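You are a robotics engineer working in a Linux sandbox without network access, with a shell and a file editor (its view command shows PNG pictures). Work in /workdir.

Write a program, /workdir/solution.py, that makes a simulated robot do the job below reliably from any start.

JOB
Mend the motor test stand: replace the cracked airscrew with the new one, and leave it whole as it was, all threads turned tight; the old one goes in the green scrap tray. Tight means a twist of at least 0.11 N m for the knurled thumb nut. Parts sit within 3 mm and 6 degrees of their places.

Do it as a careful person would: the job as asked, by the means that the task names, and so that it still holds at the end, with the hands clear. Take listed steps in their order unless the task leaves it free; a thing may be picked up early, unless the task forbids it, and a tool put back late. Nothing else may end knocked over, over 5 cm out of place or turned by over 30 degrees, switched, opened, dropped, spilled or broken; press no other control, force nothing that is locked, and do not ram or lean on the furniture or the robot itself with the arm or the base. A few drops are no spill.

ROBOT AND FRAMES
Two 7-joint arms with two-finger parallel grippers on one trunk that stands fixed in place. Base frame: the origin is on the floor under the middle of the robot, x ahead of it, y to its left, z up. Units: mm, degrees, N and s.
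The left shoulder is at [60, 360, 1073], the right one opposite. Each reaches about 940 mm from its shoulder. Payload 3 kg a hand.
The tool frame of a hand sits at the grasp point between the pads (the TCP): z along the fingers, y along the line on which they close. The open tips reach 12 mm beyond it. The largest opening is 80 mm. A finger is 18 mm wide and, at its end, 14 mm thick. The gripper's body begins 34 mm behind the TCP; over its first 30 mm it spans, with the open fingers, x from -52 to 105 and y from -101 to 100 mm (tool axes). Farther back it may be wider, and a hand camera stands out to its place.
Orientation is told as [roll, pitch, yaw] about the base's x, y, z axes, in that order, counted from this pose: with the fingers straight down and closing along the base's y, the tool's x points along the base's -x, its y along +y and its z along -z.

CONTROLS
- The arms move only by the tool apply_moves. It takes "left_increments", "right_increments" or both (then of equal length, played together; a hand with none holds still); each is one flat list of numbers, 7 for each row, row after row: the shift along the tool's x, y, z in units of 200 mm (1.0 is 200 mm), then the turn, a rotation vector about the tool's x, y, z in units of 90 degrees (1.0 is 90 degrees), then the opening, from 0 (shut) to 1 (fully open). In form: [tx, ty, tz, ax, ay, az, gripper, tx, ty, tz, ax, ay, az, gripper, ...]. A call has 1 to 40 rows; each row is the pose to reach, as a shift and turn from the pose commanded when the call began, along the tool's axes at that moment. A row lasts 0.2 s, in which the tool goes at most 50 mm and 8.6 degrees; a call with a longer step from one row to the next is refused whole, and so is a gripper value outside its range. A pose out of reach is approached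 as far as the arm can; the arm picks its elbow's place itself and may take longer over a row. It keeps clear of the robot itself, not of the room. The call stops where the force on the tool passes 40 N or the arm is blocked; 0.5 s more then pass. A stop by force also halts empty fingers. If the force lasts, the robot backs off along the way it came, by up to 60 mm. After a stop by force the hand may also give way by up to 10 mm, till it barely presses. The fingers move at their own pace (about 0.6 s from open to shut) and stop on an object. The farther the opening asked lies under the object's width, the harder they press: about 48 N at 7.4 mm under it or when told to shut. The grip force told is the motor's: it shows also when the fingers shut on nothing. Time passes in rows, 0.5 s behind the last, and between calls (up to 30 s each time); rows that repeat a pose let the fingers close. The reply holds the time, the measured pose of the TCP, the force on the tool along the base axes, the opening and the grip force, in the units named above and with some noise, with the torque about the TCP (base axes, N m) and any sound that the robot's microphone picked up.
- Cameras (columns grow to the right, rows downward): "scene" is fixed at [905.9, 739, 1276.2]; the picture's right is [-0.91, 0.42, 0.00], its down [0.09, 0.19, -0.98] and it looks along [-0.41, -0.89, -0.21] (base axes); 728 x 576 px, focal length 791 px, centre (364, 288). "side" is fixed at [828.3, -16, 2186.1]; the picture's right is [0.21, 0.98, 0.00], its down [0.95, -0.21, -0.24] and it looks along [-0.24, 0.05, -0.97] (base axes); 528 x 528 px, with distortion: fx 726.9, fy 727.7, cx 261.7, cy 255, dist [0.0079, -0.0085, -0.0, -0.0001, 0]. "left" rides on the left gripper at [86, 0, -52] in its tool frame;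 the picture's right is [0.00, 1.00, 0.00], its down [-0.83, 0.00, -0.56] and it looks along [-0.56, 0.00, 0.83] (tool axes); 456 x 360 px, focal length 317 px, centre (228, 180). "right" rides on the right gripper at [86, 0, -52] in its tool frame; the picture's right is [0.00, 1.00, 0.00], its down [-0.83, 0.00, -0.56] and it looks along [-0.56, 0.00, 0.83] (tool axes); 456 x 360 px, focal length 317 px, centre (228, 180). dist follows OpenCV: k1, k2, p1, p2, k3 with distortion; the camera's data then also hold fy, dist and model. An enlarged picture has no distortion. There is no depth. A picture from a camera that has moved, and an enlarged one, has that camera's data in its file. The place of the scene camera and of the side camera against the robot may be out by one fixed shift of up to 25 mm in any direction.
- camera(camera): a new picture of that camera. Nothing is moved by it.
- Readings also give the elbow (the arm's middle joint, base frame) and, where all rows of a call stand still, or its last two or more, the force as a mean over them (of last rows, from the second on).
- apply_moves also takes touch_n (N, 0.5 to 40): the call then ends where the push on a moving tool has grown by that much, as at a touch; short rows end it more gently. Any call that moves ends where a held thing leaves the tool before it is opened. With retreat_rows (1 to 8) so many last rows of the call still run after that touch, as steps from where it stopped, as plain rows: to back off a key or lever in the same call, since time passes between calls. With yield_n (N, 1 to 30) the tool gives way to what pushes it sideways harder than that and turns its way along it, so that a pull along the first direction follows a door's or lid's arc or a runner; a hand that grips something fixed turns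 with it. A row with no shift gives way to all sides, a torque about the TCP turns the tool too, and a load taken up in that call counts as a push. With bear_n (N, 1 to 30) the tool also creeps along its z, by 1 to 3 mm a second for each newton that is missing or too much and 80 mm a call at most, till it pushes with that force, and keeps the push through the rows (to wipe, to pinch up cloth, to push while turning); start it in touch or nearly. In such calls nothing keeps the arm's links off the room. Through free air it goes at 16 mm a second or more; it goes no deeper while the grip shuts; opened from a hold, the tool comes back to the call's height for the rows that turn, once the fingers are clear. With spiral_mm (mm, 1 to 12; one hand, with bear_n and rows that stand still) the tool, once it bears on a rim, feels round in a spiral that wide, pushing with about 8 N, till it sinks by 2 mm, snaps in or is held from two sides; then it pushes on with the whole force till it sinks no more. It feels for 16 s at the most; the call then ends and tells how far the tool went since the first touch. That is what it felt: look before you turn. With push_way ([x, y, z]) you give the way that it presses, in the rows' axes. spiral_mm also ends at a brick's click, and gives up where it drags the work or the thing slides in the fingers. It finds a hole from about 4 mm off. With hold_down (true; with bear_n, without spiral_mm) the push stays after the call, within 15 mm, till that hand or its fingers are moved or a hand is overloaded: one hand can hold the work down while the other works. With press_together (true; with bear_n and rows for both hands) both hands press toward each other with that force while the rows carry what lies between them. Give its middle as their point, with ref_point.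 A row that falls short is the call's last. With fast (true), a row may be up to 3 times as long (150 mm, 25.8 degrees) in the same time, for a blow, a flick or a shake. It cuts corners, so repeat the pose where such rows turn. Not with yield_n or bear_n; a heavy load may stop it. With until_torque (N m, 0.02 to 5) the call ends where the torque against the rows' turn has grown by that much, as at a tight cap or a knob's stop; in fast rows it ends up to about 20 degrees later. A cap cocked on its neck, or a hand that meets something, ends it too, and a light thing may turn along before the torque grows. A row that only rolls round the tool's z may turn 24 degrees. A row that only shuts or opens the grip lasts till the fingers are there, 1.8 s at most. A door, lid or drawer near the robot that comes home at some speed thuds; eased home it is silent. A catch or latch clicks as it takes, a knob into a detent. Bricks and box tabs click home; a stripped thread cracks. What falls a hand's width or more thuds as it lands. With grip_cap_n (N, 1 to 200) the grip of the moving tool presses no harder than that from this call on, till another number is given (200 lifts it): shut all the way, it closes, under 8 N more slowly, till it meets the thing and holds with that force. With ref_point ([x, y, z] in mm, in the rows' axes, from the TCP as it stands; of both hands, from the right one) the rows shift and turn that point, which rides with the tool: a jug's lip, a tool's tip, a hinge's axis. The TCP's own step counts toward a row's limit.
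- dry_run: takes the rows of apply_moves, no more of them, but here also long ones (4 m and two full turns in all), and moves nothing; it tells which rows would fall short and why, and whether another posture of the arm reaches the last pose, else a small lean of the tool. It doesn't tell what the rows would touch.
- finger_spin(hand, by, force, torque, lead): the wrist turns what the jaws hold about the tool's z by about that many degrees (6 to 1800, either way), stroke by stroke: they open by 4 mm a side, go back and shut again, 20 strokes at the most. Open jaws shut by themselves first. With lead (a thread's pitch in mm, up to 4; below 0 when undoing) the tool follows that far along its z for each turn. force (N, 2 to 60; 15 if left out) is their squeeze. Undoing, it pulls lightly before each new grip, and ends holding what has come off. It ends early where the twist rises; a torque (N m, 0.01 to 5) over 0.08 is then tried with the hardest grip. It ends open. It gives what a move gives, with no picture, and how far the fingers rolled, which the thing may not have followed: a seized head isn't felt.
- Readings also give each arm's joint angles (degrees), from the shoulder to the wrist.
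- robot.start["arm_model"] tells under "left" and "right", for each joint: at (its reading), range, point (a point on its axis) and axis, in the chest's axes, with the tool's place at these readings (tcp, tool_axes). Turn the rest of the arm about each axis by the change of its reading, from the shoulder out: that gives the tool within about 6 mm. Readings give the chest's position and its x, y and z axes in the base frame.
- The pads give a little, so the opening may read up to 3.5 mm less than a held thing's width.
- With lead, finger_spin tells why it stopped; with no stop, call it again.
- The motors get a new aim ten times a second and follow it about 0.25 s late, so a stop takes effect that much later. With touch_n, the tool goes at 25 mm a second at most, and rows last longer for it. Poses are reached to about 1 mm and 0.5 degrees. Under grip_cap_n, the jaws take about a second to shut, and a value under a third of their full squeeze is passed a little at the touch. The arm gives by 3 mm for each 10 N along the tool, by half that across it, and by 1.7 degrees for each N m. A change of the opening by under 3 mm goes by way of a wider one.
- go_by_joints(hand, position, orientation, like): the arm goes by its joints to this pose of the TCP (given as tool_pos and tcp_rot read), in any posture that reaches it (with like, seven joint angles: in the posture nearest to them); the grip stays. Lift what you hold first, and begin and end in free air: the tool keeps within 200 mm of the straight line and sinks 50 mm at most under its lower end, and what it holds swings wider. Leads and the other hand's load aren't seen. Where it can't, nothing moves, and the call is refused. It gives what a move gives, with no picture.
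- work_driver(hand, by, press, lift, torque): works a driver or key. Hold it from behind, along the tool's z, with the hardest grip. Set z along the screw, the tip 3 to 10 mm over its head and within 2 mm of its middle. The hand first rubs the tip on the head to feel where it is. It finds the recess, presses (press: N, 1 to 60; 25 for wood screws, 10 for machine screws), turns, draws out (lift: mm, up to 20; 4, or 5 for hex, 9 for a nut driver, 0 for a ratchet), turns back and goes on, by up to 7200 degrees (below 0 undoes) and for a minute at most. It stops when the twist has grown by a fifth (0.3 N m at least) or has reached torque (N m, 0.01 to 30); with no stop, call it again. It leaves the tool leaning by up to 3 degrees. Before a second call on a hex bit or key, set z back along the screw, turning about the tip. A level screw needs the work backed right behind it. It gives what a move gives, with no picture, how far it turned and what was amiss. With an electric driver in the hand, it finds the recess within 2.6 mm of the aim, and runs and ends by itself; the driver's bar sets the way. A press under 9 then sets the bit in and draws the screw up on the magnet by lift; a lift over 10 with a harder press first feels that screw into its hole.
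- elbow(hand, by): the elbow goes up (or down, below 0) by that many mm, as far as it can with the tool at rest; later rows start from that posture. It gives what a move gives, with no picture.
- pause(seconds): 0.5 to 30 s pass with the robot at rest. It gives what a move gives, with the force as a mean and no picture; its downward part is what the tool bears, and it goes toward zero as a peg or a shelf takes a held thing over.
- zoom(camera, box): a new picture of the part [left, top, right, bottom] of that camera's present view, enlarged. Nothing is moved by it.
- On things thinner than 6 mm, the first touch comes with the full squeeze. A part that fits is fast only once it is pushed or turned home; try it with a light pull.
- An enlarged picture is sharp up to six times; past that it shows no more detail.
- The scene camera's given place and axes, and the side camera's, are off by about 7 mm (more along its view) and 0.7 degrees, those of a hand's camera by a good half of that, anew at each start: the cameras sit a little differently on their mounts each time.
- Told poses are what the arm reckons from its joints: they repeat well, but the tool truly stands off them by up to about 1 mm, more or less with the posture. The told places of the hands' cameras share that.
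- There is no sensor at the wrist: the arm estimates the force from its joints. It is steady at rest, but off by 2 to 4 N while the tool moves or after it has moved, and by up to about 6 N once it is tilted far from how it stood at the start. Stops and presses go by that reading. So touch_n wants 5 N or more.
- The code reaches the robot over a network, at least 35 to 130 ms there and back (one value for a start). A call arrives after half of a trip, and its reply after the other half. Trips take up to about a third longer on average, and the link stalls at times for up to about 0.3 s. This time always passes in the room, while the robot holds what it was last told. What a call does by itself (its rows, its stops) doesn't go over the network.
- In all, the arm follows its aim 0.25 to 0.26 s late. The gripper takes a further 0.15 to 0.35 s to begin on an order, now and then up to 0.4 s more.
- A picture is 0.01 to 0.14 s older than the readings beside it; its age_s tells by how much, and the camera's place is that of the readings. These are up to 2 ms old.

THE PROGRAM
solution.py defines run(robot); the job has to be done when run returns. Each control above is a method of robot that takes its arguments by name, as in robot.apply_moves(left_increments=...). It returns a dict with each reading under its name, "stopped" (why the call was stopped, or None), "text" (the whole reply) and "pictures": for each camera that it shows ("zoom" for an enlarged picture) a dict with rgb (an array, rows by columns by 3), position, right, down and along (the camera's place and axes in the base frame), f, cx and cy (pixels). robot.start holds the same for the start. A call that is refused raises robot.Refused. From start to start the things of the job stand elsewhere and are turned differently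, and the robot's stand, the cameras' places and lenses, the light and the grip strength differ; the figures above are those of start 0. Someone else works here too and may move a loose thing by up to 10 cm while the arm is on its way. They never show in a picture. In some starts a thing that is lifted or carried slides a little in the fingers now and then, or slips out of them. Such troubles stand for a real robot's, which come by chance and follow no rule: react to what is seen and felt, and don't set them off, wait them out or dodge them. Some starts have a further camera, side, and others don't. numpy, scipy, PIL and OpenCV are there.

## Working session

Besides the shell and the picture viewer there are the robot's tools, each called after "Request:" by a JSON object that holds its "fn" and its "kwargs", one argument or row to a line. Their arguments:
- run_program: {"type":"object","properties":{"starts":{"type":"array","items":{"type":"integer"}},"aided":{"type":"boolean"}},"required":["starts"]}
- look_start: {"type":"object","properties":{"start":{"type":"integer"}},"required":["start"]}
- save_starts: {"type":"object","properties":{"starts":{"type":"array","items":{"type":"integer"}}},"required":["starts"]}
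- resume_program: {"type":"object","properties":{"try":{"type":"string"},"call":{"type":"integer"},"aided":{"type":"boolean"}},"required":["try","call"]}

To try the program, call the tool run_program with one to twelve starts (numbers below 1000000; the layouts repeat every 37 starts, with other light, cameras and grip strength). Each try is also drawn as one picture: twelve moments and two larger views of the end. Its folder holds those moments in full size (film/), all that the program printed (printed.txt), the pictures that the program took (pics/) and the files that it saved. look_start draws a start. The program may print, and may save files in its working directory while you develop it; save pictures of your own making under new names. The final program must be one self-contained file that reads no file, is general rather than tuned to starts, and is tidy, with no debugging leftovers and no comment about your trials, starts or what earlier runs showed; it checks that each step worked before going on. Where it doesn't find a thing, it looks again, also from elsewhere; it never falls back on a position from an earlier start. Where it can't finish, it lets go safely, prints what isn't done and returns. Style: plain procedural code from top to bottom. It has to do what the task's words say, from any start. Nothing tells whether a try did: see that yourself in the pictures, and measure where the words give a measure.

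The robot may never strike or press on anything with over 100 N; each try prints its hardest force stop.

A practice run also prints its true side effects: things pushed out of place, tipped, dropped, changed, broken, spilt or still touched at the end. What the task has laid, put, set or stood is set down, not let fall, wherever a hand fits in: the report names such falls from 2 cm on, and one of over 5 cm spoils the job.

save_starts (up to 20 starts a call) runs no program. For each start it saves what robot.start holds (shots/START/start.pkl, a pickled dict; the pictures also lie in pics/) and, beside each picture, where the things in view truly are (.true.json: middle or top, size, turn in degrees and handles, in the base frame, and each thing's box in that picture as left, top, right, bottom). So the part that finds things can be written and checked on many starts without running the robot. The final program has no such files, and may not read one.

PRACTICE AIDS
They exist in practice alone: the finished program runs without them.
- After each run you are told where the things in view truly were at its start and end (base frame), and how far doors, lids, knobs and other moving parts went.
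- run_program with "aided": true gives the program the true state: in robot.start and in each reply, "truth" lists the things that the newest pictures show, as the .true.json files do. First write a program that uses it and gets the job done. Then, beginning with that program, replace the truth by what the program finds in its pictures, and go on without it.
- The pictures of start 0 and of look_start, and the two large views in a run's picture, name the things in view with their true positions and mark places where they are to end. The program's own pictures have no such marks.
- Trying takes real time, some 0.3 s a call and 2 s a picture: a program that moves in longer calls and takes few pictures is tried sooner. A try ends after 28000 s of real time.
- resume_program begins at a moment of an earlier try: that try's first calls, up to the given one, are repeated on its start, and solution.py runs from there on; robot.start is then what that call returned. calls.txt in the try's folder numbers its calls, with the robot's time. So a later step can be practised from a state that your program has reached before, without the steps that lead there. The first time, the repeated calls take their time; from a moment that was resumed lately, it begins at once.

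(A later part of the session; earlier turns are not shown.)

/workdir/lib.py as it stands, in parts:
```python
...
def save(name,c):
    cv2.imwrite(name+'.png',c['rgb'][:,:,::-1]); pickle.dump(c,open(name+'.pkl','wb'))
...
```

```bash
cd /workdir; cat parts/e_find.py parts/f_handle.py
```

```text
# ---------------------------------------------------------------- finding

def calibrate_camera(hand):
    """Find where the camera sits on the hand from the fingers in its pictures."""
    arm, places = job.arms[hand], []
    arm.calibrated = True
    for opening in (58, 44, 30, 51, 37, 64):
        set_fingers(hand, opening)
        view, (pos, rot) = take_view(hand), pose(hand)
        outline = finger_outline(job.reply[hand + '_opening'])
        freedoms = [shift(way) for way in view.axes * [[11], [11], [22]]]
        seen, _, score = fit([view], lambda eye: outline, pos, rot, freedoms)
        place = arm.camera + (pos - seen) @ rot
        agreeing = [other for other in places if np.linalg.norm(other - place) < 1]
        if agreeing and score > 0.3:
            arm.camera = np.mean(agreeing + [place], 0)
            return
        places.append(place)
    raise Failed(f'the {hand} camera does not show its fingers clearly')


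def stand_in_view(view):
    """The best match of a red spinner over an airscrew in a picture: position, rotation, score."""
    fits = [(None, None, 0)]
    for way, distance in patches(view, job.spinner):
        if 150 < distance < 500:
            pos, rot, _ = fit_part([view], job.spinner, view.eye + distance * way - 5 * UP, np.eye(3), 6, distance / 4)
            if colour_match(view, job.spinner, pos, rot) > 0.4 and 150 < np.linalg.norm(pos - view.eye) < 500:
                freedoms = [shift(way) for way in (*2 * view.axes[:2], 25 * unit(pos - view.eye))] + [twist(8 * UP)]
                fits += [fit([view], stand_outline, pos, turned(yaw), freedoms) for yaw in range(0, 180, 15)]
    return max(fits, key=lambda result: result[2])


def glimpse_stand():
    """Look over the space ahead from high up until the stand shows; return its spinner's rough pose."""
    for x, y in [(520, 110), (600, 40), (520, -200), (520, 380), (660, 150)]:
        hand = 'left' if y > 0 else 'right'
        travel(hand, np.array([x, y, clear_height(hand, 0)]), 0)
        set_fingers(hand, 80)
        pos, rot, score = stand_in_view(take_view(hand))
        if score > 0.3:
            return pos, rot
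    raise Failed('the test stand is not to be seen')


def measure_stand():
    """Fix the motor's axis, the bench's height and the airscrew's turn from views from all round."""
    pos, rot = glimpse_stand()
    job.bench = pos[2] - SPINNER_SEAT + 15
    job.main_hand = hand = min(HANDS, key=lambda h: stretch(h, pos, tool_rotation(0)) - 60 * SIDE[h])
    views, weights, pulls, yaws = [], [], [], []
    for turn in (90, 0, -90, 45, -45, 135):
        yaw, slack = MID_YAW[hand] + turn, 5 if views else 14
        travel(hand, in_reach(hand, at_height(pos, clear_height(hand, 0)), tool_rotation(yaw)), yaw)
        view = take_view(hand)
        freedoms = [shift(way) for way in slack * np.eye(3)] + [twist(4 * UP)]
        seen, seen_rot, score = fit([view], stand_outline, pos, rot, freedoms)
        if score > 0.3:
            pos, rot = fit_part([view], job.spinner, seen, np.eye(3), 2, 4)[0], seen_rot
            job.bench, sight = pos[2] - SPINNER_SEAT, unit(pos - view.eye)
            views.append(view)
            weights.append(np.eye(3) - 0.9 * np.outer(sight, sight))
            pulls.append(weights[-1] @ pos)
            yaws.append(yaw_of(rot))
        if len(views) == 3:
            job.stand.pos = np.linalg.solve(sum(weights), sum(pulls)) - SPINNER_SEAT * UP
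            job.bench, job.blade_yaw = job.stand.pos[2], np.mean(nearest(np.array(yaws), yaws[0], 180))
            return views
    raise Failed('the test stand cannot be measured')


def survey():
    """Find the stand with its parts, the free bench around it, the new airscrew and the tray."""
    views = measure_stand()
    for part in (job.old, job.nut, job.spinner):
        part.pos, part.rot, part.known = stand_point(part.seat), turned(job.blade_yaw), True
    for other in job.fixtures + [job.new, job.tray]:
        other.pos = job.stand.pos
    for hand, y, yaw in [('left', 130, -100), ('left', 60, 0), ('right', -140, 0)]:
        views.append(view_from_above(hand, job.stand.pos + [0, y, 0], yaw, 280))
    job.survey = [(view, bare_bench(view)) for view in views]
    for other in (job.new, job.tray):
        spot(views[-1:], other)
        find(other)
    job.peg.pos = at_height(job.new.pos, job.bench)
    for fixture in job.fixtures:
        fixture.known = True
    return True


def search(part):
    """Unless its place is known, look for a part from several sides around where it last was, then farther off."""
    if part.known:
        return True
    for offset in [(0, 0, 0), (0, -170, 0), (0, 170, 0), (150, 0, 0)]:
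        target, views = at_height(part.pos, job.bench) + offset, []
        hand = min(HANDS, key=lambda h: stretch(h, target, tool_rotation(0)) + 60 * job.arms[h].resting)
        for turn in (60, -30, -120, 140):
            views.append(view_from_above(hand, target, MID_YAW[hand] + turn * SIDE[hand], 230 if part.length else 180))
            if len(views) > 1 and (spot(views[-2:], part) or spot(views[:-3:-1], part)):
                return True
    doubts, part.decoys = part.decoys, []
    return bool(doubts) and search(part)


def find(part):
    if not search(part):
        raise Failed(f'the {part.name} is not to be found')


# ---------------------------------------------------------------- picking up and setting down

def aim_at(hand, part, place, grip):
    """Note the grip that the hand is going for, to be ruled out if the arm does not get there."""
    make_way(hand)
    job.aim = part, (place, hand, grip)


def look_closely(hand, part, grip):
    """Bring the open hand just over a part and look; True if it is where it was last seen, or that place is hidden."""
    aim, bore, back = part.pos, part.rot[:, 2], approach(part, part.pos, part.rot, grip)[0]
    aim_at(hand, part, aim, grip)
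    job.arms[hand].opening = part.width + 18
    legs = legs_over(hand, back, grip.yaw, grip.pitch)
    if legs:
        go(hand, *legs)
    if move(hand, (back, 5, grip.yaw, grip.pitch), touch_n=10) or np.linalg.norm(tcp(hand) - back) > 4:
        part.bad_grips.append((aim, hand, grip))
        return False
    view = take_view(hand)
    if confirm(view, part):
        return np.linalg.norm(part.pos - aim) < 5 and part.rot[:, 2] @ bore > 0.95
    part.decoys.append(aim)
    hidden = clearance(np.linspace(aim, view.eye, 20)[4:], part).min() < 4
    if not hidden:
        part.bad_grips.append((aim, hand, grip))
    return hidden


def reach_down(hand, part, grip):
    """Lower the open fingers round a part; False, with the hand drawn back, if they meet something."""
    grip.yaw = heading(part, part.rot, grip.yaw) + grip.skew
    back, over, point = approach(part, part.pos, part.rot, grip)
    width = span(part, grip.skew)
    cramped = (any(apart(place, part.pos) < 10 for place, _, _ in part.bad_grips)
               or finger_room(part, point, tool_rotation(grip.yaw, grip.pitch), width + 18) < 2)
    set_fingers(hand, width + (7 if cramped and not on_shaft(part.pos) else 18))
    move(hand, (back, 5, grip.yaw, grip.pitch), (over, 5), (point, 4), touch_n=10)
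    if np.linalg.norm(tcp(hand) - point) > 4:
        give_up_grip(hand, part, grip)
        return False
    return True


def give_up_grip(hand, part, grip):
    part.bad_grips.append((part.pos, hand, grip))
    back, over, _ = approach(part, part.pos, part.rot, grip)
    go(hand, (at_height(tcp(hand), max(tcp(hand)[2], over[2])), 10), (back, 15))


def pick(hand, part, grip):
    """Grip a part and lift it off what it rests on; False if it has to be looked at again."""
    if not (look_closely(hand, part, grip) and reach_down(hand, part, grip)):
        return False
    least, most = part.width - abs(grip.skew) / 7, span(part, grip.skew)
    set_fingers(hand, max(least - 9, 0), grip_cap_n=40)
    if not least - 3.5 < job.reply[hand + '_opening'] < most + 3.5:
        set_fingers(hand, most + 12)
        give_up_grip(hand, part, grip)
        return False
    take_hold(hand, part, grip)
    back, over, _ = approach(part, part.pos, part.rot, grip)
    if on_shaft(part.pos):
        lift_off_shaft(hand)
    else:
        go(hand, (at_height(tcp(hand), over[2]), 6), (back, 15))
    return True


def take_hold(hand, part, grip):
    arm = job.arms[hand]
    arm.held, arm.grip, arm.gripped = part, grip, job.reply[hand + '_opening']
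    part.known, part.laid, part.decoys = False, False, []
    note_load(hand, part.pos, part.rot)
    arm.offset[1] = 0


def lift_off_shaft(hand):
    go(hand, (at_height(tcp(hand), clear_height(hand, job.arms[hand].pitch)), 5))


def measure_load(hand):
    """See how the held part sits in the fingers now."""
    part, rot = job.arms[hand].held, pose(hand)[1]
    freedoms = [shift(5 * rot[:, 0]), shift(1.5 * rot[:, 1]), shift(6 * rot[:, 2]), twist(10 * rot[:, 1])]
    freedoms += [twist(14 * rot[:, 2])] if part.length else []
    seen, seen_rot, score = fit([take_view(hand)], part.outline, *load_pose(hand), freedoms)
    if score > 0.3:
        note_load(hand, seen, seen_rot)


def let_go(hand, opening):
    """Open the fingers and draw the hand back to where its camera shows the part."""
    arm = job.arms[hand]
    part, arm.held = arm.held, None
    part.pos, part.rot = load_pose(hand)
    set_fingers(hand, arm.gripped + opening)
    over = tcp(hand) + (26 if on_shaft(part.pos) else 8) * UP
    go(hand, (over, 10), (over - 40 * pose(hand)[1][:, 2], 15))


def set_down(hand, pos, rot, grip, opening=16):
    """Lower the held part until it bears at pos, and let go; False, still holding it, if it meets something else."""
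    part, tool = job.arms[hand].held, tool_rotation(grip.yaw, grip.pitch)
    point = pos - tool @ job.arms[hand].offset
    back = point + 10 * UP - 26 * tool[:, 2]
    aim_at(hand, part, pos, grip)
    travel(hand, back, grip.yaw, grip.pitch)
    stop = move(hand, (point + 10 * UP, 5), (point - 8 * UP, 2), touch_n=6)
    if not stop or np.linalg.norm(tcp(hand) - point) > 9:
        go(hand, (back, 10))
        return False
    let_go(hand, opening)
    part.pos, part.rot, part.laid = at_height(part.pos, pos[2]), rot, True
    confirm(take_view(hand), part)
    return True


def set_aside(hand, first=None):
    """Put the held part down on the first free place that the hand can serve and that proves free."""
    part, tried = job.arms[hand].held, []
    for pos, rot in ([first] if first else []) + [place[1:] for place in free_places(part)]:
        if all(apart(pos, other) > 40 for other in tried) and len(tried) < 4:
            grip = best_put(hand, pos, rot)
            if grip is not None:
                if set_down(hand, pos, rot, grip):
                    return
                tried.append(pos)
    raise Failed(f'there is no room to set the {part.name} down')


def fetch(part, goal):
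    """Pick a part up so that it can go to the goal, and return the plan; None if it has only been made easier."""
    if awkwardness(part, part.pos) > AWKWARD and (drag_clear(part) if part.length else uncover(part)):
        return None
    plan, place = route(part, goal)
    if not pick(plan.hand, part, plan.pick):
        return None
    if place:
        set_aside(plan.hand, place)
        return None
    return plan


def best_slide(part, tool):
    """The shift over the bench that frees a part best and has room for the hand on it; None if none helps."""
    hand = (part.above + 12) * UP + HAND_FRONT @ tool.T
    blades = np.outer(np.linspace(-part.length, part.length, 13), part.rot[:, 0])
    slides = [(awkwardness(part, part.pos) - 1, None)]
    for way, distance in itertools.product(ring(1, 0, 16)[1:], (8, 16, 25, 35, 50, 70)):
        path = part.pos + np.outer(np.linspace(8, distance, 6), way)
        if clearance(path, part).min() > 8 and clearance(path[:, None] + hand, part).min() > 0:
            brushing = (8 - clearance(path[-1] + blades, part).min()).clip(0) / 8
            cost = awkwardness(part, path[-1]) + brushing + 2 * unseen(path)[-1] + distance / 50
            slides.append((cost, distance * way))
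    return min(slides, key=lambda slide: slide[0])[1]


def drag_clear(part):
    """Press the shut fingers on a hemmed-in airscrew's hub and slide it clear; False if that is no help."""
    top = thing(part.name, width=-7, leans=(0, -20, 20, -30, 30), pos=part.pos + part.above * UP, radius=9)
    top.bad_grips = part.bad_grips
    presses = [(way.cost, hand, way) for hand, ways in all_grips(top, top.pos, top.rot).items() for way in ways]
    if on_shaft(part.pos) or not presses:
        return False
    _, hand, grip = min(presses, key=lambda press: press[0])
    slide = best_slide(part, tool_rotation(grip.yaw, grip.pitch))
    if slide is not None and look_closely(hand, part, grip):
        _, over, point = approach(top, part.pos + part.above * UP, top.rot, grip)
        set_fingers(hand, 0, grip_cap_n=40)
        if move(hand, (over, 5), (point - 8 * UP, 2), touch_n=5) and tcp(hand)[2] < point[2] + 3:
            move(hand, (tcp(hand) + slide, 2), bear_n=8, push_way=(-UP @ pose(hand)[1]).tolist())
        else:
            part.bad_grips.append((part.pos, hand, grip))
        go(hand, (tcp(hand) + 10 * UP - 30 * pose(hand)[1][:, 2], 10), within=8)
        part.pos, part.known = at_height(tcp(hand), part.pos[2]), False
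    return slide is not None


def uncover(part):
    """Swing the new airscrew's blades away from over a part; False if that is no help."""
    new, rot, costs = job.new, job.new.rot, {}
    if not sits_true(new):
        return False
    for turn in (0, -45, 45, 90):
        new.rot = turned(turn) @ rot
        costs[turn] = awkwardness(part, part.pos) + 1.5 * bool(turn) + abs(turn) / 200
    new.rot, turn = rot, min(costs, key=costs.get)
    if turn:
        swing_airscrew(job.blade_yaw + turn)
    return bool(turn)


def swing_airscrew(yaw):
    """Slacken the nut if it is tight, and turn the new airscrew to that heading with the fingers astride a blade."""
    new, hand = job.new, job.main_hand
    if job.tight:
        if grasp_nut() is None:
            return
        job.tight = False
        turn_nut(hand, -360, 30, 0.4)
    start = yaw_of(new.rot)
    turns = np.linspace(start, nearest(yaw, start, 180), 8)
    arcs = [stand_point(new.seat + 7) + turned(turns + blade) @ [70, -4.4, 0] for blade in (0, 180)]
    arc = min(arcs, key=lambda points: apart(points, shoulder(hand)).max())
    yaws = turns + nearest(turns.mean(), MID_YAW[hand], 180) - turns.mean()
    travel(hand, arc[0] + 25 * UP, yaws[0])
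    set_fingers(hand, 36)
    if not move(hand, (arc[0], 4), touch_n=8):
        set_fingers(hand, 20)
        move(hand, *[(point, 5, wrist, 0) for point, wrist in zip(arc[1:], yaws[1:])], touch_n=10)
        set_fingers(hand, 36)
    go(hand, (tcp(hand) + 25 * UP, 10))
    new.known = False


def turn_over(hand):
    """Turn the held airscrew over: the other hand pinches a blade and twists it round between the opened fingers."""
    arm, part, other = job.arms[hand], job.arms[hand].held, HANDS[hand == 'left']
    attitude = -90 * SIDE[hand], arm.grip.lean
    travel(hand, in_reach(hand, stand_point(230) + [-80, -30, 0], tool_rotation(*attitude)), *attitude)
    measure_load(hand)
    hub, rot = load_pose(hand)
    rot = rot @ turned(0 if rot[1, 0] * SIDE[other] > 0 else 180)
    blade, across = rot[:, 0], SIDE[hand] * rot @ -BLADE_NORMAL
    tool, pinch, clear = np.stack([np.cross(blade, across), across, -blade], 1), hub + 71 * blade, hub + 150 * blade
    twists = [tool @ turned(turn * SIDE[other]) for turn in (0, 90, 180)]
    set_fingers(other, 30)
    try:
        glide(other, clear, tool, 25)
        glide(other, pinch, tool, 8)
        set_fingers(other, 0, grip_cap_n=25)
        arm.held = None
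        set_fingers(hand, 70)
        for twisted in twists[1:]:
            glide(other, pinch, twisted, 8)
        arm.held = part
        note_load(hand, hub, rot @ turned(0, 0, 180))
        set_fingers(hand, part.width - 9)
    finally:
        set_fingers(other, 30)
        glide(other, clear, pose(other)[1], 8)
        glide(other, clear, twists[1], 8)
        glide(other, clear, tool, 8)
        glide(other, rest_place(other), tool_rotation(0), 25)
    measure_load(hand)


def slide_on(hand, grip, force):
    """Lower the held part over the shaft and push it as far as it goes; False if it does not go on."""
    arm, pitch = job.arms[hand], grip.pitch
    aim_at(hand, arm.held, stand_point(arm.held.seat), grip)
    for _ in range(3):
        point = stand_point(arm.held.seat) - tool_rotation(grip.yaw, pitch) @ arm.offset
        travel(hand, at_height(point, clear_height(hand, pitch)), grip.yaw, pitch, within=1.2)
        move(hand, (point - 5 * UP, 2.5), touch_n=6)
        for _ in range(2):
            stop = stay(hand, bear_n=force, spiral_mm=3.5, push_way=(-UP @ pose(hand)[1]).tolist())
            if 'sank' in stop and tcp(hand)[2] < point[2] + arm.held.play:
                return True
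        lift_off_shaft(hand)
        measure_load(hand)
        pitch -= nearest(tilt_of(load_pose(hand)[1], grip.yaw), 0, arm.held.period)
    return False


def is_seated(hand, part):
    """Look at a part on the shaft: is it down on its seat?"""
    view = take_view(hand)
    freedoms = [shift(7 * UP), shift(1.5 * view.axes[0])] + ([twist(8 * UP)] if part.length else [])
    part.pos, part.rot, score = fit([view], part.outline, stand_point(part.seat + 1), turned(job.blade_yaw), freedoms)
    part.known = score > 0.28
    return sits_true(part)


def grasp_nut():
    """Put the open fingers round the nut on the shaft, straight from above; return the grip, or None."""
    nut, hand = job.nut, job.main_hand
    ways = grips(hand, nut, nut.pos, np.eye(3))
    grip = min(ways[ways.lean == 0], key=lambda way: way.cost, default=None)
    if grip is None or not look_closely(hand, nut, grip) or not on_shaft(nut.pos):
        return None
    nut.pos = at_height(job.stand.pos, max(nut.pos[2], job.bench + NUT_SEAT))
    return grip if reach_down(hand, nut, grip) else None


def turn_nut(hand, by, force, torque):
    """One run of finger strokes on the nut; tell why it stopped."""
    arm = job.arms[hand]
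    arm.held = None
    stay(hand, grip_cap_n=200)
    lead = THREAD_PITCH if by > 0 else -THREAD_PITCH
    stop = order(hand, 'finger_spin', hand=hand, by=by, force=force, torque=torque, lead=lead)
    arm.yaw, arm.opening = wrist_yaw(hand), job.nut.width + 14
    return stop
```

```bash
cd /workdir; cat parts/g_steps.py; cat runs/036_start145/printed.txt; ls runs/036_start145 runs/036_start145/pics | head -80
```

```text
# ---------------------------------------------------------------- the steps

def take_off_spinner():
    spinner = job.spinner
    find(spinner)
    if on_shaft(spinner.pos):
        plan, place = route(spinner)
        if pick(plan.hand, spinner, plan.pick):
            set_aside(plan.hand, place)
    return spinner.known and not on_shaft(spinner.pos)


def take_off_nut():
    nut, hand = job.nut, job.main_hand
    find(nut)
    if on_shaft(nut.pos):
        place = route(nut)[1]
        grip = grasp_nut()
        if grip is None or not unscrew_nut(hand, grip):
            return False
        set_aside(hand, place)
    return nut.known and not on_shaft(nut.pos)


def unscrew_nut(hand, grip):
    """Spin the nut off its thread, turn the wrist back and lift the nut clear."""
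    nut, offset = job.nut, job.nut.pos - tcp(hand)
    for by, force in [(-360, 30)] + [(-1080, 15)] * 4:
        if 'come off' in turn_nut(hand, by, force, 0.4):
            nut.pos = tcp(hand) + offset[2] * UP
            take_hold(hand, nut, grip)
            set_fingers(hand, nut.width - 9, grip_cap_n=40)
            go(hand, (at_height(tcp(hand), job.bench + SHAFT_TOP + nut.below - offset[2]), 2))
            go(hand, (tcp(hand), 2, grip.yaw, 0))
            lift_off_shaft(hand)
            return True
        go(hand, (at_height(job.stand.pos, tcp(hand)[2]), 5), within=1)
    return False


def scrap_old_airscrew():
    old, tray = job.old, job.tray
    find(tray)
    find(job.new)
    if search(old) and lies_in_tray(old) and (old.laid or len(old.bad_grips) > 4 or awkwardness(old, old.pos) > 15):
        return True
    if not sits_true(job.new) and (not old.known or not on_shaft(old.pos) and awkwardness(old, old.pos) > AWKWARD):
        persist(fit_new_airscrew)       # which may lie over the old one, or in the hand's way
        old.known = False
        return False
    find(old)
    bed = (TRAY_FLOOR + old.below) * UP
    plan = fetch(old, (tray.pos + bed, tray.rot))
    if not plan:
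        return False
    hand, grip = plan.hand, plan.put
    aim_at(hand, old, tray.pos + bed, grip)
    travel(hand, approach(old, tray.pos + bed, tray.rot, grip)[0], grip.yaw, grip.pitch)
    if confirm_tray(take_view(hand)):
        grip.yaw = heading(old, tray.rot, grip.yaw)
        if set_down(hand, tray.pos + bed, turned(grip.yaw, 0 if old.rot[2, 2] > 0 else 180), grip, opening=8):
            return old.known and confirm_tray(take_view(hand)) and lies_in_tray(old)
    tray.known = False
    return False


def fit_new_airscrew():
    new = job.new
    find(new)
    if sits_true(new):
        return True
    plan = fetch(new, (stand_point(new.seat), turned(job.blade_yaw)))
    if not plan:
        return False
    hand = plan.hand
    if new.rot[2, 2] < 0 and plan.pick.lean <= 5:
        turn_over(hand)
    if load_pose(hand)[1][2, 2] < 0 or not slide_on(hand, plan.put, 10):
        return False
    measure_load(hand)
    error = nearest(yaw_of(load_pose(hand)[1]) - job.blade_yaw, 0, 180)
    if abs(error) > 1.5:
        move(hand, (tcp(hand) + 2 * UP, 1, wrist_yaw(hand) - error, job.arms[hand].pitch))
        move(hand, (tcp(hand) - 5 * UP, 1), touch_n=5)
    let_go(hand, 16)
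    return is_seated(hand, new)


def fit_nut():
    nut, hand = job.nut, job.main_hand
    find(job.new)
    find(nut)
    if on_shaft(nut.pos):
        if not sits_true(job.new):
            swing_airscrew(job.blade_yaw)
            return False
        if grasp_nut() is None:
            return False
    else:
        plan = fetch(nut, (stand_point(nut.seat), np.eye(3)))
        if not plan or not slide_on(plan.hand, plan.put, 8):
            return False
        if plan.hand != hand or plan.put.pitch != 0 or not sits_true(job.new):
            let_go(plan.hand, 16)
            nut.pos, nut.rot, nut.known = at_height(job.stand.pos, nut.pos[2]), np.eye(3), True
            return False
    for force in (15, 25, 30, 45, 45):
        stop = turn_nut(hand, 900, force, TIGHT)
        if stop:
            break
        go(hand, (stand_point(nut.seat + 10.5), 5), within=1)
    job.tight = 'torque asked for' in stop
    go(hand, (stand_point(nut.seat + 60), 15))
    return is_seated(hand, nut) and is_seated(hand, job.new) and job.tight


def fit_spinner():
    spinner = job.spinner
    find(job.new)
    find(spinner)
    plan = fetch(spinner, (stand_point(spinner.seat), np.eye(3)))
    if not plan:
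        return False
    if not job.tight:
        persist(fit_nut)
        return False
    job.heard = ''
    if not slide_on(plan.hand, plan.put, 14):
        return False
    let_go(plan.hand, 18)
    return is_seated(plan.hand, spinner) and 'snap' in job.heard


def persist(step):
    """Do a step until its own check passes, each time from empty hands, and in another way if an arm was blocked."""
    for _ in range(GOES):
        try:
            for hand in HANDS:
                if job.arms[hand].held:
                    set_aside(hand)
            if step():
                return
        except Slipped as slip:
            print(f'The {slip} slipped from the fingers.')
        except Blocked as trouble:
            if not job.aim:
                raise
            print(f'Trying another way: {trouble}.')
            (part, grip), job.aim = job.aim, None
            part.bad_grips += [grip] * 4
    raise Failed(f'it did not work in {GOES} goes')


def withdraw():
    """Set down whatever is still held and take both hands away."""
    for hand in HANDS:
        try:
            if job.arms[hand].held:
                set_aside(hand)
        except (Failed, Slipped, job.robot.Refused) as trouble:
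            print(f'The {hand} hand could not set its load down: {trouble}')
        try:
            if not job.arms[hand].resting:
                rest(hand)
        except (Failed, Slipped, job.robot.Refused) as trouble:
            print(f'The {hand} hand could not withdraw: {trouble}')


def thing(name, **facts):
    """The record of a thing.

    It reaches below and above its position, and sideways by radius from a rectangle that extends by
    length and breadth each way.  A part rests at one of its tilts, may be held at any of its leans,
    serves as well when pitched by its period, and is on the shaft when within play of its seat.
    """
    usual = dict(length=0, breadth=0, below=0, above=0, seat=0, tilts=(0,), period=180,
                 pos=None, rot=np.eye(3), known=False, laid=False)
    return SimpleNamespace(**{**usual, **facts}, name=name, decoys=[], bad_grips=[])


def begin(robot):
    job.robot, job.reply, job.heard, job.tight, job.aim = robot, robot.start, '', False, None
    job.bench = 1026.0                  # an upper bound until it is measured
    job.arms = {hand: SimpleNamespace(yaw=wrist_yaw(hand), pitch=0, opening=80, held=None, resting=False,
                                      camera=CAMERA_PLACE, calibrated=False) for hand in HANDS}
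    airscrew = dict(outline=airscrew_outline, guesses=airscrew_guesses, least_score=0.33, radius=14, length=76,
                    below=5.5, above=5.5, width=18, seat=AIRSCREW_SEAT, play=5, tilts=(0, 180), leans=range(-15, 31, 5))
    job.old = thing('cracked airscrew', shade=0.5, **airscrew)
    job.new = thing('new airscrew', shade=1.05, **airscrew)
    job.spinner = thing('spinner', outline=spinner_outline, guesses=round_guesses, colour=is_red, profile=SPINNER,
                        least_score=0.36, radius=14, below=12, above=25, width=27, seat=SPINNER_SEAT, play=7,
                        tilts=(0, 106), leans=range(-180, 180, 5), period=360)
    job.nut = thing('thumb nut', outline=nut_outline, guesses=round_guesses, colour=is_brass, profile=NUT,
                    least_score=0.3, radius=10, below=7.5, above=6.5, width=18.7, seat=NUT_SEAT, play=14,
                    tilts=(0, 90), leans=range(-90, 90, 5))
    job.tray = thing('scrap tray', outline=tray_outline, guesses=tray_guesses, least_score=0.15,
                     radius=3.5, length=104, breadth=34, above=25)
    job.things = [job.old, job.new, job.spinner, job.nut, job.tray]
    job.stand, job.peg = thing('post', radius=32, above=59), thing('peg', radius=8, above=35)
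    job.fixtures = [job.peg, job.stand, thing('foot', radius=52, above=7), thing('motor', radius=18, above=98),
                    thing('shaft', radius=10, above=SHAFT_TOP)]


def run(robot):
    begin(robot)
    steps = [('find the stand, the new airscrew and the tray', survey),
             ('take the spinner off', take_off_spinner),
             ('take the thumb nut off', take_off_nut),
             ('lay the cracked airscrew in the scrap tray', scrap_old_airscrew),
             ('fit the new airscrew', fit_new_airscrew),
             ('screw the thumb nut tight', fit_nut),
             ('push the spinner on', fit_spinner)]
    try:
        while steps:
            persist(steps[0][1])
            steps.pop(0)
        print('The stand is mended.')
    except (Failed, robot.Refused) as trouble:
        print(f'Stopped: {trouble}. Not done: ' + '; '.join(name for name, _ in steps) + '.')
    withdraw()
Trying another way: the right arm was stopped: stopped in row 7 (right hand): the force on the tool passed its limit at 43 N (the readings are from after the stop); the commanded pose is now the measured one.
The cracked airscrew slipped from the fingers.
Trying another way: the right arm was stopped: stopped in row 7 (right hand): the force on the tool passed its limit at 41 N (the readings are from after the stop); the commanded pose is now the measured one.
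Trying another way: the right arm was stopped: stopped in row 4 (right hand): the force on the tool passed its limit at 48 N (the readings are from after the stop); the commanded pose is now the measured one.
Trying another way: the right arm was stopped: stopped in row 8 (right hand): the force on the tool passed its limit at 48 N (the readings are from after the stop); the commanded pose is now the measured one.
Trying another way: the right arm was stopped: stopped in row 3 (right hand): the force on the tool passed its limit at 49 N (the readings are from after the stop); the commanded pose is now the measured one.
Trying another way: the right arm was stopped: stopped in row 3 (right hand): the force on the tool passed its limit at 44 N (the readings are from after the stop); the commanded pose is now the measured one.
The cracked airscrew slipped from the fingers.
Trying another way: the right arm was stopped: stopped in row 8 (right hand): the force on the tool passed its limit at 42 N (the readings are from after the stop); the commanded pose is now the measured one.
Trying another way: the right arm was stopped: stopped in row 3 (right hand): the force on the tool passed its limit at 44 N (the readings are from after the stop); the commanded pose is now the measured one.
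Trying another way: the right arm was stopped: stopped in row 7 (right hand): the force on the tool passed its limit at 45 N (the readings are from after the stop); the commanded pose is now the measured one.
Trying another way: the right arm was stopped: stopped in row 3 (right hand): the force on the tool passed its limit at 41 N (the readings are from after the stop); the commanded pose is now the measured one.
Trying another way: the right arm was stopped: stopped in row 12 (right hand): the force on the tool passed its limit at 40 N (the readings are from after the stop); the commanded pose is now the measured one.
Trying another way: the right arm was stopped: stopped in row 2 (right hand): the force on the tool passed its limit at 40 N (the readings are from after the stop); the commanded pose is now the measured one.
Trying another way: the right arm was stopped: stopped in row 18 (right hand): the force on the tool passed its limit at 48 N (the readings are from after the stop); the commanded pose is now the measured one.
Trying another way: the right arm was stopped: stopped in row 16 (right hand): the force on the tool passed its limit at 44 N (the readings are from after the stop); the commanded pose is now the measured one.
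The cracked airscrew slipped from the fingers.
Trying another way: the right arm was stopped: stopped in row 7 (right hand): the force on the tool passed its limit at 40 N (the readings are from after the stop); the commanded pose is now the measured one.
Trying another way: the right arm was stopped: stopped in row 4 (right hand): the force on the tool passed its limit at 47 N (the readings are from after the stop); the commanded pose is now the measured one.
Trying another way: the right arm was stopped: stopped in row 8 (right hand): the force on the tool passed its limit at 40 N (the readings are from after the stop); the commanded pose is now the measured one.
Trying another way: the right arm was stopped: stopped in row 7 (right hand): the force on the tool passed its limit at 40 N (the readings are from after the stop); the commanded pose is now the measured one.
Stopped: it did not work in 24 goes. Not done: lay the cracked airscrew in the scrap tray; fit the new airscrew; screw the thumb nut tight; push the spinner on.
The right hand could not set its load down: the right arm was stopped: stopped in row 11 (right hand): the force on the tool passed its limit at 47 N (the readings are from after the stop); the commanded pose is now the measured one
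The right hand could not withdraw: the right arm was stopped: stopped in row 25 (right hand): the force on the tool passed its limit at 41 N (the readings are from after the stop); the commanded pose is now the measured one
runs/036_start145:
calls.txt
film
film.png
pics
printed.txt
solution.py

runs/036_start145/pics:
000_left.json
000_left.png
000_right.json
000_right.png
000_scene.json
000_scene.png
000_side.json
000_side.png
005_left.json
005_left.png
007_left.json
007_left.png
009_left.json
009_left.png
012_left.json
012_left.png
013_left.json
013_left.png
015_left.json
015_left.png
018_left.json
018_left.png
020_left.json
020_left.png
024_left.json
024_left.png
027_left.json
027_left.png
032_right.json
032_right.png
034_right.json
034_right.png
035_right.json
035_right.png
040_left.json
040_left.png
043_left.json
043_left.png
053_left.json
053_left.png
057_left.json
057_left.png
060_left.json
060_left.png
065_right.json
065_right.png
075_right.json
075_right.png
085_right.json
085_right.png
094_right.json
094_right.png
103_right.json
103_right.png
106_right.json
106_right.png
109_right.json
109_right.png
126_right.json
126_right.png
128_right.json
128_right.png
132_right.json
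132_right.png
152_right.json
152_right.png
154_right.json
154_right.png
157_right.json
157_right.png
```

```bash
cd /workdir; sed -n 36,80p runs/036_start145/calls.txt | cut -c1-330; cat dev.py; cat build.sh; cat mk.py
```

```text
36 73.3 s apply_moves
37 75.2 s apply_moves
38 76.8 s apply_moves
39 79.7 s apply_moves
40 83.0 s apply_moves
41 84.6 s apply_moves
42 86.4 s apply_moves
43 86.5 s camera
44 106.6 s apply_moves
45 107.7 s apply_moves
46 107.8 s camera
47 122.9 s apply_moves
48 123.0 s camera
49 128.3 s apply_moves
50 132.3 s apply_moves
51 133.3 s apply_moves
52 133.4 s camera
53 138.2 s apply_moves
54 139.8 s apply_moves
55 141.3 s apply_moves
56 143.5 s apply_moves
57 149.3 s apply_moves
58 150.5 s apply_moves
59 151.6 s apply_moves
60 151.7 s camera
61 156.4 s apply_moves
62 158.0 s apply_moves
63 159.9 s apply_moves
64 162.2 s apply_moves
65 168.0 s apply_moves
66 169.4 s apply_moves
67 171.3 s apply_moves
68 171.5 s camera
69 176.9 s apply_moves
70 178.6 s apply_moves
71 181.4 s apply_moves
72 183.6 s apply_moves
73 186.2 s apply_moves
74 187.2 s apply_moves
75 187.4 s camera
76 192.1 s apply_moves
77 193.9 s apply_moves
78 195.8 s apply_moves
79 198.2 s apply_moves
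80 200.7 s apply_moves


# ================= development logging (not part of the final program)
import pickle as _pk, traceback as _tb, time as _tm
_log = open('log.txt', 'w', buffering=1)
_n = [0]
np.set_printoptions(suppress=True, precision=1, linewidth=200)
def _say(*a): print(*a, file=_log)
def _desc(a):
    if isinstance(a, SimpleNamespace):
        if hasattr(a, 'name'): return a.name
        if hasattr(a, 'rgb'): return 'view%d' % getattr(a, 'n', -1)
        return '{' + ' '.join('%s=%s' % (k, _desc(v)) for k, v in vars(a).items()) + '}'
    if isinstance(a, np.record): return 'G(y%.0f p%.0f l%d s%d c%.2f)' % tuple(a)
    if isinstance(a, np.ndarray): return str(a) if a.ndim == 1 else 'R(%.1f,%.2f)' % (yaw_of(a), a[2, 2])
    if isinstance(a, (tuple, list)): return '(' + ','.join(_desc(x) for x in a[:3]) + ')'
    if isinstance(a, float): return '%.2f' % a
    return getattr(a, '__name__', str(a))
def _wrap(name, before=False):
    f = globals()[name]
    def g(*a, **k):
        if before: _say('>>', name, *map(_desc, a))
        r = f(*a, **k)
        parts = [x for x in a if isinstance(x, SimpleNamespace) and hasattr(x, 'name')]
        _say('  <', name, *([] if before else map(_desc, a)), '->', _desc(r), *['@%s %s' % (_desc(p.pos), _desc(p.rot)) for p in parts if p.pos is not None and name != 'fit_part'])
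        return r
    g.__name__ = name
    globals()[name] = g
for _f in 'spot confirm confirm_tray is_seated route calibrate_camera look_closely reach_down stand_in_view'.split(): _wrap(_f)
for _f in 'turn_over drag_clear uncover swing_airscrew pick set_down set_aside slide_on fetch search grasp_nut measure_load take_off_spinner take_off_nut scrap_old_airscrew fit_new_airscrew fit_nut fit_spinner'.split(): _wrap(_f, True)
_note_load = note_load
def note_load(hand, p, r):
    _note_load(hand, p, r); a = job.arms[hand]
    _say('  load', a.offset, 'tilt %.1f yaw %.1f' % (tilt_of(r, wrist_yaw(hand)), yaw_of(r)))
_order = order
def order(hand, control, /, **k):
    try: return _order(hand, control, **k)
    finally:
        r = job.reply
        extra = [l[:130] for l in r['text'].split('\n') if not l.startswith(('left', 'right', 't:', 'chest', 'stops so'))]
        held = job.arms[hand].held
        tr = [(t['centre'], t['yaw'], t['tilt']) for t in r.get('truth', []) if held and held.name in t['name']]
        _say('    ', hand[0], r['t'], r[hand + '_tool_pos'], r[hand + '_tcp_rot'], 'F', r[hand + '_contact_force'], 'j%d,%d,%d' % tuple(r[hand + '_joint angles'][:3]), 'o', r[hand + '_opening'], 'g', r[hand + '_grip_force'],
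             {a: b for a, b in k.items() if 'incr' not in a} or '', extra or '', tr or '')
_take = take_view
def take_view(hand):
    v = _take(hand); _n[0] += 1; v.n = _n[0]
    d = dict(vars(v)); d.pop('edges'); d['rgb'] = v.rgb.round().astype(np.uint8); d['pose'] = pose(hand); d['hand'] = hand; d['opening'] = job.reply[hand + '_opening']
    d['bench'] = getattr(job, 'bench', None); d['stand'] = job.stand.pos; d['truth'] = _last.get('truth')
    _pk.dump(d, open('view%03d.pkl' % v.n, 'wb')); _say('   view', v.n, hand)
    return v
_run = run
_last = {}
class _Spy:
    def __init__(self, r): self._r = r
    def __getattr__(self, n): return getattr(self._r, n)
    def camera(self, **k):
        r = self._r.camera(**k); _last['truth'] = r.get('truth'); return r
def run(robot):
    robot = _Spy(robot)
    t = _tm.time()
    try: _run(robot)
    except Exception: print(_tb.format_exc()[-900:])
    _say('END', job.stand.pos, getattr(job, 'blade_yaw', None), {h: job.arms[h].camera for h in HANDS})
    print('t', job.reply['t'], 'real', round(_tm.time() - t), 'views', _n[0])


import copy as _cp
_nsave = [0]
def _save(tag):
    if not hasattr(job, 'survey'): return
    d = {k: v for k, v in vars(job).items() if k in ('bench', 'blade_yaw', 'main_hand', 'tight')}
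    d['survey'] = [(dict(eye=v.eye, axes=v.axes, f=v.f, centre=v.centre), m) for v, m in job.survey]
    d['things'] = {t.name: {k: getattr(t, k) for k in ('pos', 'rot', 'known', 'laid')} for t in job.things + job.fixtures}
    d['arms'] = {h: {k: getattr(a, k) for k in ('yaw', 'pitch', 'opening', 'resting', 'camera', 'calibrated')} for h, a in job.arms.items()}
    d['t'] = job.reply['t']
    _nsave[0] += 1
    _pk.dump(d, open('st%02d.pkl' % _nsave[0], 'wb')); _say('STATE', _nsave[0], tag, d['t'])
def _saving(name):
    f = globals()[name]
    def g():
        _save(name); return f()
    g.__name__ = name
    globals()[name] = g
for _f in 'take_off_spinner take_off_nut scrap_old_airscrew fit_new_airscrew fit_nut fit_spinner'.split(): _saving(_f)
_spot = spot
def spot(views, part):
    r = _spot(views, part)
    t = next((t for t in _last.get('truth') or [] if part.name in t['name']), None)
    if t and 'centre' in t and part is not job.tray: _say('   truth', np.array(t['centre']), 'rel', np.array(t['centre']) - job.stand.pos, t['yaw'], 'tilt', t.get('tilt'))
    return r
cat prog.py dev.py > solution.py
"""mk.py RUN STATEFILE FIRST_STEP [extra.py ...]: builds a solution.py that goes on from a saved state, and tells the call to resume at."""
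import sys,pickle,zlib,base64,re,os,numpy as np
from types import SimpleNamespace
run,f,first=sys.argv[1:4]
d=pickle.load(open('runs/%s/%s.pkl'%(run,f),'rb'))
if 'old' in d:   # the older format
    o=d; d={k:o[k] for k in ('bench','blade_yaw','main_hand')}
    d['survey']=[(vars(v),m) for v,m in o['survey']]
    d['things']={t.name:dict(pos=t.pos,rot=t.rot,known=t.known) for t in o['things']}
    for n in ('post','foot','motor'): d['things'][n]=dict(pos=o['stand'].pos,known=True)
    d['things']['peg']=dict(pos=o['stand'].pos+[-10,-135,0],known=True)
    d['arms']={h:{k:getattr(a,k) for k in ('yaw','pitch','opening','resting','camera','calibrated')} for h,a in o['arms'].items()}
    d['t']=float(re.search(r'DROP %s .* t ([\d.]+)'%f.split('_')[1],open('runs/%s/log.txt'%run).read())[1])
    d['tight']=first=='fit_spinner'
calls=[l.split() for l in open('runs/%s/calls.txt'%run)]
call=[c[0] for c in calls if abs(float(c[1])-d['t'])<0.06]
steps='take_off_spinner take_off_nut scrap_old_airscrew fit_new_airscrew fit_nut fit_spinner'.split()
code='''
import zlib as _z, base64 as _b
def survey():
    d = _pk.loads(_z.decompress(_b.b64decode(%r)))
    for k in ('bench', 'blade_yaw', 'main_hand', 'tight'): setattr(job, k, d[k])
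    job.survey = [(SimpleNamespace(**v), m) for v, m in d['survey']]
    for t in job.things + job.fixtures: vars(t).update(d['things'].get(t.name,d['things']['motor']))
    for h in HANDS: vars(job.arms[h]).update(d['arms'][h])
    return True
_persist = persist
_skip = %r
def persist(step):
    if step.__name__ in _skip: return _skip.remove(step.__name__)
    _persist(step)
'''%(base64.b64encode(zlib.compress(pickle.dumps(d))).decode(),steps[:steps.index(first)])
os.system('cat parts/*.py > prog.py')
open('solution.py','w').write(open('prog.py').read()+open('dev.py').read()+code+''.join(open(e).read() for e in sys.argv[4:]))
print('resume',run,'call',call,'t',d['t'])
```

```bash
cd /workdir; python3 -c "
from PIL import Image
ns=['043_left','053_left','057_left','060_left','065_right','075_right']
ims=[Image.open(f'runs/036_start145/pics/{n}.png') for n in ns]
w,h=ims[0].size
m=Image.new('RGB',(3*w,2*h))
for i,im in enumerate(ims): m.paste(im,((i%3)*w,(i//3)*h))
m.save('v/m.png')"
```

```text
(no output)
```

View /workdir/v/m.png

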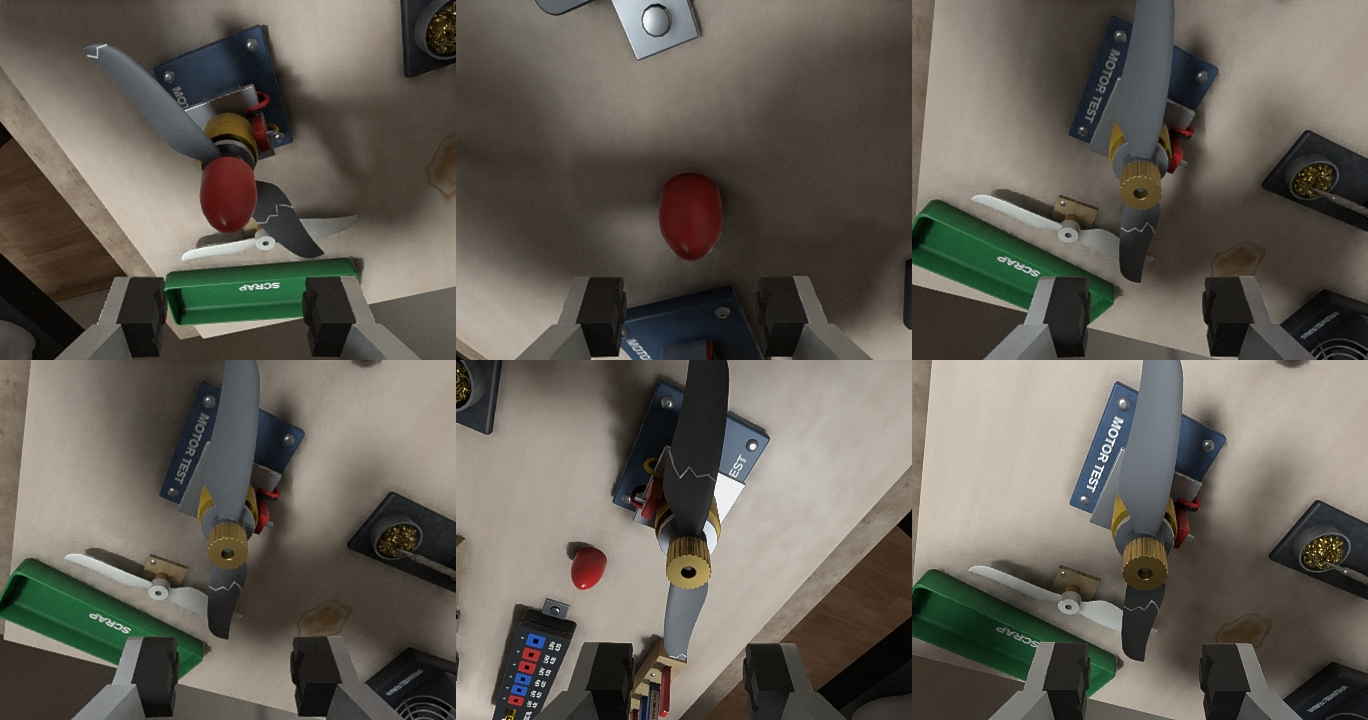

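```bash
cd /workdir; cat parts/*.py > prog.py; sh build.sh
```

```text
(no output)
```

Request:
{"fn": "run_program", "kwargs": {
  "starts": [145,137,135],
  "aided": true
}}

```text
start 145: the program ran to its end; ended at 1264 s after 373 calls; force stops 14, the hardest at 52 N; side effects: none; picture: runs/037_start145/film.png
truly, at the start (base frame, mm): new airscrew middle [700.0, -130.0, 890.0], turned 0.0 degrees; spinner middle [710.0, 5.0, 998.0], turned -90.0 degrees; cracked airscrew middle [710.0, 5.0, 971.0], turned -65.0 degrees; green scrap tray top [668.0, -221.0, 872.0], turned 77.0 degrees; stick cell middle [635.0, 210.0, 906.0], turned -90.0 degrees; stick cell middle [635.0, 242.0, 906.0], turned 0.0 degrees; stick cell middle [635.0, 274.0, 906.0], turned -90.0 degrees; stick cell middle [635.0, 306.0, 906.0], turned 90.0 degrees; scrap tray middle [668.0, -221.0, 880.0], turned 77.0 degrees; stick cell middle [635.0, 338.0, 906.0], turned 0.0 degrees; stick cell middle [635.0, 370.0, 906.0], turned -90.0 degrees
truly, at the end (base frame, mm): new airscrew middle [710.0, 5.0, 971.0], turned -65.0 degrees; knurled thumb nut middle [669.0, -220.0, 890.0], turned -49.0 degrees; spinner middle [732.0, 150.0, 886.0], turned -90.0 degrees; cracked airscrew middle [669.0, -220.0, 877.0], turned -9.0 degrees; green scrap tray top [668.0, -221.0, 872.0], turned 77.0 degrees; field pack plug middle [635.0, 406.0, 900.0], turned -90.0 degrees; stick cell middle [635.0, 370.0, 906.0], turned -90.0 degrees; balance plug middle [635.0, 440.0, 897.0], turned -90.0 degrees; stick cell middle [635.0, 338.0, 906.0], turned 0.0 degrees; balance lead middle [636.0, 488.0, 894.0]; stick cell middle [635.0, 306.0, 906.0], turned 90.0 degrees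; field pack lead middle [668.0, 436.0, 903.0]; stick cell middle [635.0, 274.0, 906.0], turned -90.0 degrees; stick cell middle [635.0, 242.0, 906.0], turned 0.0 degrees; stick cell middle [635.0, 210.0, 906.0], turned -90.0 degrees; scrap tray middle [668.0, -221.0, 880.0], turned 77.0 degrees
truly, parts that move: fan rotor turns from 0 (shut) to 360 (open) degrees: 0 at the start, 0 to 0 on the way, 0 at the end; fume fan switch turns from -12 (shut) to 12 (open) degrees: -12 at the start, -12 to -12 on the way, -12 at the end
the measured one.
Trying another way: the right arm was stopped: stopped in row 6 (right hand): the force on the tool passed its limit at 46 N (the readings are from after the stop); the commanded pose is now the measured one.
Trying another way: the right arm was stopped: stopped in row 17 (right hand): the force on the tool passed its limit at 43 N (the readings are from after the stop); the commanded pose is now the measured one.
Trying another way: the right arm was stopped: stopped in row 20 (right hand): the force on the tool passed its limit at 40 N (the readings are from after the stop); the commanded pose is now the measured one.
Trying another way: the right arm was stopped: stopped in row 16 (right hand): the force on the tool passed its limit at 44 N (the readings are from after the stop); the commanded pose is now the measured one.
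Trying another way: the right arm was stopped: stopped in row 6 (right hand): the force on the tool passed its limit at 52 N (the readings are from after the stop); the commanded pose is now the measured one.
Trying another way: the right arm was stopped: stopped in row 16 (right hand): the force on the tool passed its limit at 44 N (the readings are from after the stop); the commanded pose is now the measured one.
Trying another way: the right arm was stopped: stopped in row 23 (right hand): the force on the tool passed its limit at 44 N (the readings are from after the stop); the commanded pose is now the measured one.
The cracked airscrew slipped from the fingers.
Trying another way: the right arm was stopped: stopped in row 8 (right hand): the force on the tool passed its limit at 43 N (the readings are from after the stop); the commanded pose is now the measured one.
Trying another way: the right arm was stopped: stopped in row 3 (right hand): the force on the tool passed its limit at 49 N (the readings are from after the stop); the commanded pose is now the measured one.
Trying another way: the right arm was stopped: stopped in row 9 (right hand): the force on the tool passed its limit at 41 N (the readings are from after the stop); the commanded pose is now the measured one.
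Trying another way: the right arm was stopped: stopped in row 13 (right hand): the force on the tool passed its limit at 42 N (the readings are from after the stop); the commanded pose is now the measured one.
Stopped: the thumb nut is not to be found. Not done: screw the thumb nut tight; push the spinner on.
t 1264.2 real 1735 views 100

start 137: the program ran to its end; ended at 629 s after 123 calls; force stops 0; side effects: none; picture: runs/037_start137/film.png
truly, at the start (base frame, mm): new airscrew middle [650.0, 20.0, 890.0], turned 0.0 degrees; spinner middle [660.0, 155.0, 998.0], turned -90.0 degrees; cracked airscrew middle [660.0, 155.0, 971.0], turned -65.0 degrees; green scrap tray top [739.0, -86.0, 872.0], turned -94.0 degrees; stick cell middle [585.0, 360.0, 906.0], turned -90.0 degrees; stick cell middle [585.0, 392.0, 906.0], turned 0.0 degrees; stick cell middle [585.0, 424.0, 906.0], turned -90.0 degrees; stick cell middle [585.0, 456.0, 906.0], turned 90.0 degrees; stick cell middle [585.0, 488.0, 906.0], turned 0.0 degrees; stick cell middle [585.0, 520.0, 906.0], turned -90.0 degrees
truly, at the end (base frame, mm): new airscrew middle [660.0, 155.0, 971.0], turned -65.0 degrees; spinner middle [660.0, 155.0, 998.0], turned -90.0 degrees; cracked airscrew middle [737.0, -89.0, 877.0], turned -3.0 degrees; green scrap tray top [739.0, -86.0, 872.0], turned -94.0 degrees; stick cell middle [585.0, 424.0, 906.0], turned -90.0 degrees; stick cell middle [585.0, 456.0, 906.0], turned 90.0 degrees; stick cell middle [585.0, 392.0, 906.0], turned 0.0 degrees; stick cell middle [585.0, 488.0, 906.0], turned 0.0 degrees; stick cell middle [585.0, 360.0, 906.0], turned -90.0 degrees; stick cell middle [585.0, 520.0, 906.0], turned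 -90.0 degrees; field pack plug middle [585.0, 556.0, 900.0], turned -90.0 degrees; field pack lead middle [618.0, 586.0, 903.0]; balance lead middle [586.0, 638.0, 894.0]; field pack middle [715.0, 655.0, 882.0], turned 180.0 degrees; nut driver middle [805.0, 470.0, 877.0], turned 180.0 degrees
truly, parts that move: temperature dial turns from 0 (shut) to 240 (open) degrees: 0 at the start, 0 to 0 on the way, 0 at the end; fume fan switch turns from -12 (shut) to 12 (open) degrees: -12 at the start, -12 to -12 on the way, -12 at the end; fan rotor turns from 0 (shut) to 360 (open) degrees: 0 at the start, 0 to 0 on the way, 0 at the end
The stand is mended.
t 629.4 real 839 views 28

start 135: the program ran to its end; ended at 644 s after 134 calls; force stops 0; side effects: none; picture: runs/037_start135/film.png
truly, at the start (base frame, mm): new airscrew middle [700.0, -80.0, 890.0], turned 0.0 degrees; spinner middle [710.0, 55.0, 998.0], turned -90.0 degrees; cracked airscrew middle [710.0, 55.0, 971.0], turned -65.0 degrees; green scrap tray top [786.0, -178.0, 872.0], turned -95.0 degrees; stick cell middle [635.0, 260.0, 906.0], turned -90.0 degrees; stick cell middle [635.0, 292.0, 906.0], turned 0.0 degrees; stick cell middle [635.0, 324.0, 906.0], turned -90.0 degrees; stick cell middle [635.0, 356.0, 906.0], turned 90.0 degrees; stick cell middle [635.0, 388.0, 906.0], turned 0.0 degrees; stick cell middle [635.0, 420.0, 906.0], turned -90.0 degrees; field pack plug middle [635.0, 456.0, 900.0], turned -90.0 degrees
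truly, at the end (base frame, mm): new airscrew middle [710.0, 55.0, 971.0], turned -65.0 degrees; spinner middle [710.0, 55.0, 998.0], turned -90.0 degrees; cracked airscrew middle [788.0, -181.0, 877.0], turned -10.0 degrees; green scrap tray top [786.0, -178.0, 872.0], turned -95.0 degrees; stick cell middle [635.0, 420.0, 906.0], turned -90.0 degrees; stick cell middle [635.0, 388.0, 906.0], turned 0.0 degrees; field pack plug middle [635.0, 456.0, 900.0], turned -90.0 degrees; stick cell middle [635.0, 356.0, 906.0], turned 90.0 degrees; balance plug middle [635.0, 490.0, 897.0], turned -90.0 degrees; stick cell middle [635.0, 324.0, 906.0], turned -90.0 degrees; balance lead middle [636.0, 538.0, 894.0]; stick cell middle [635.0, 292.0, 906.0], turned 0.0 degrees; field pack lead middle [668.0, 486.0, 903.0]; field pack middle [765.0, 555.0, 882.0], turned 180.0 degrees
truly, parts that move: temperature dial turns from 0 (shut) to 240 (open) degrees: 0 at the start, 0 to 0 on the way, 0 at the end; fume fan switch turns from -12 (shut) to 12 (open) degrees: -12 at the start, -12 to -12 on the way, -12 at the end; fan rotor turns from 0 (shut) to 360 (open) degrees: 0 at the start, 0 to 0 on the way, 0 at the end
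The stand is mended.
t 643.5 real 837 views 30
```

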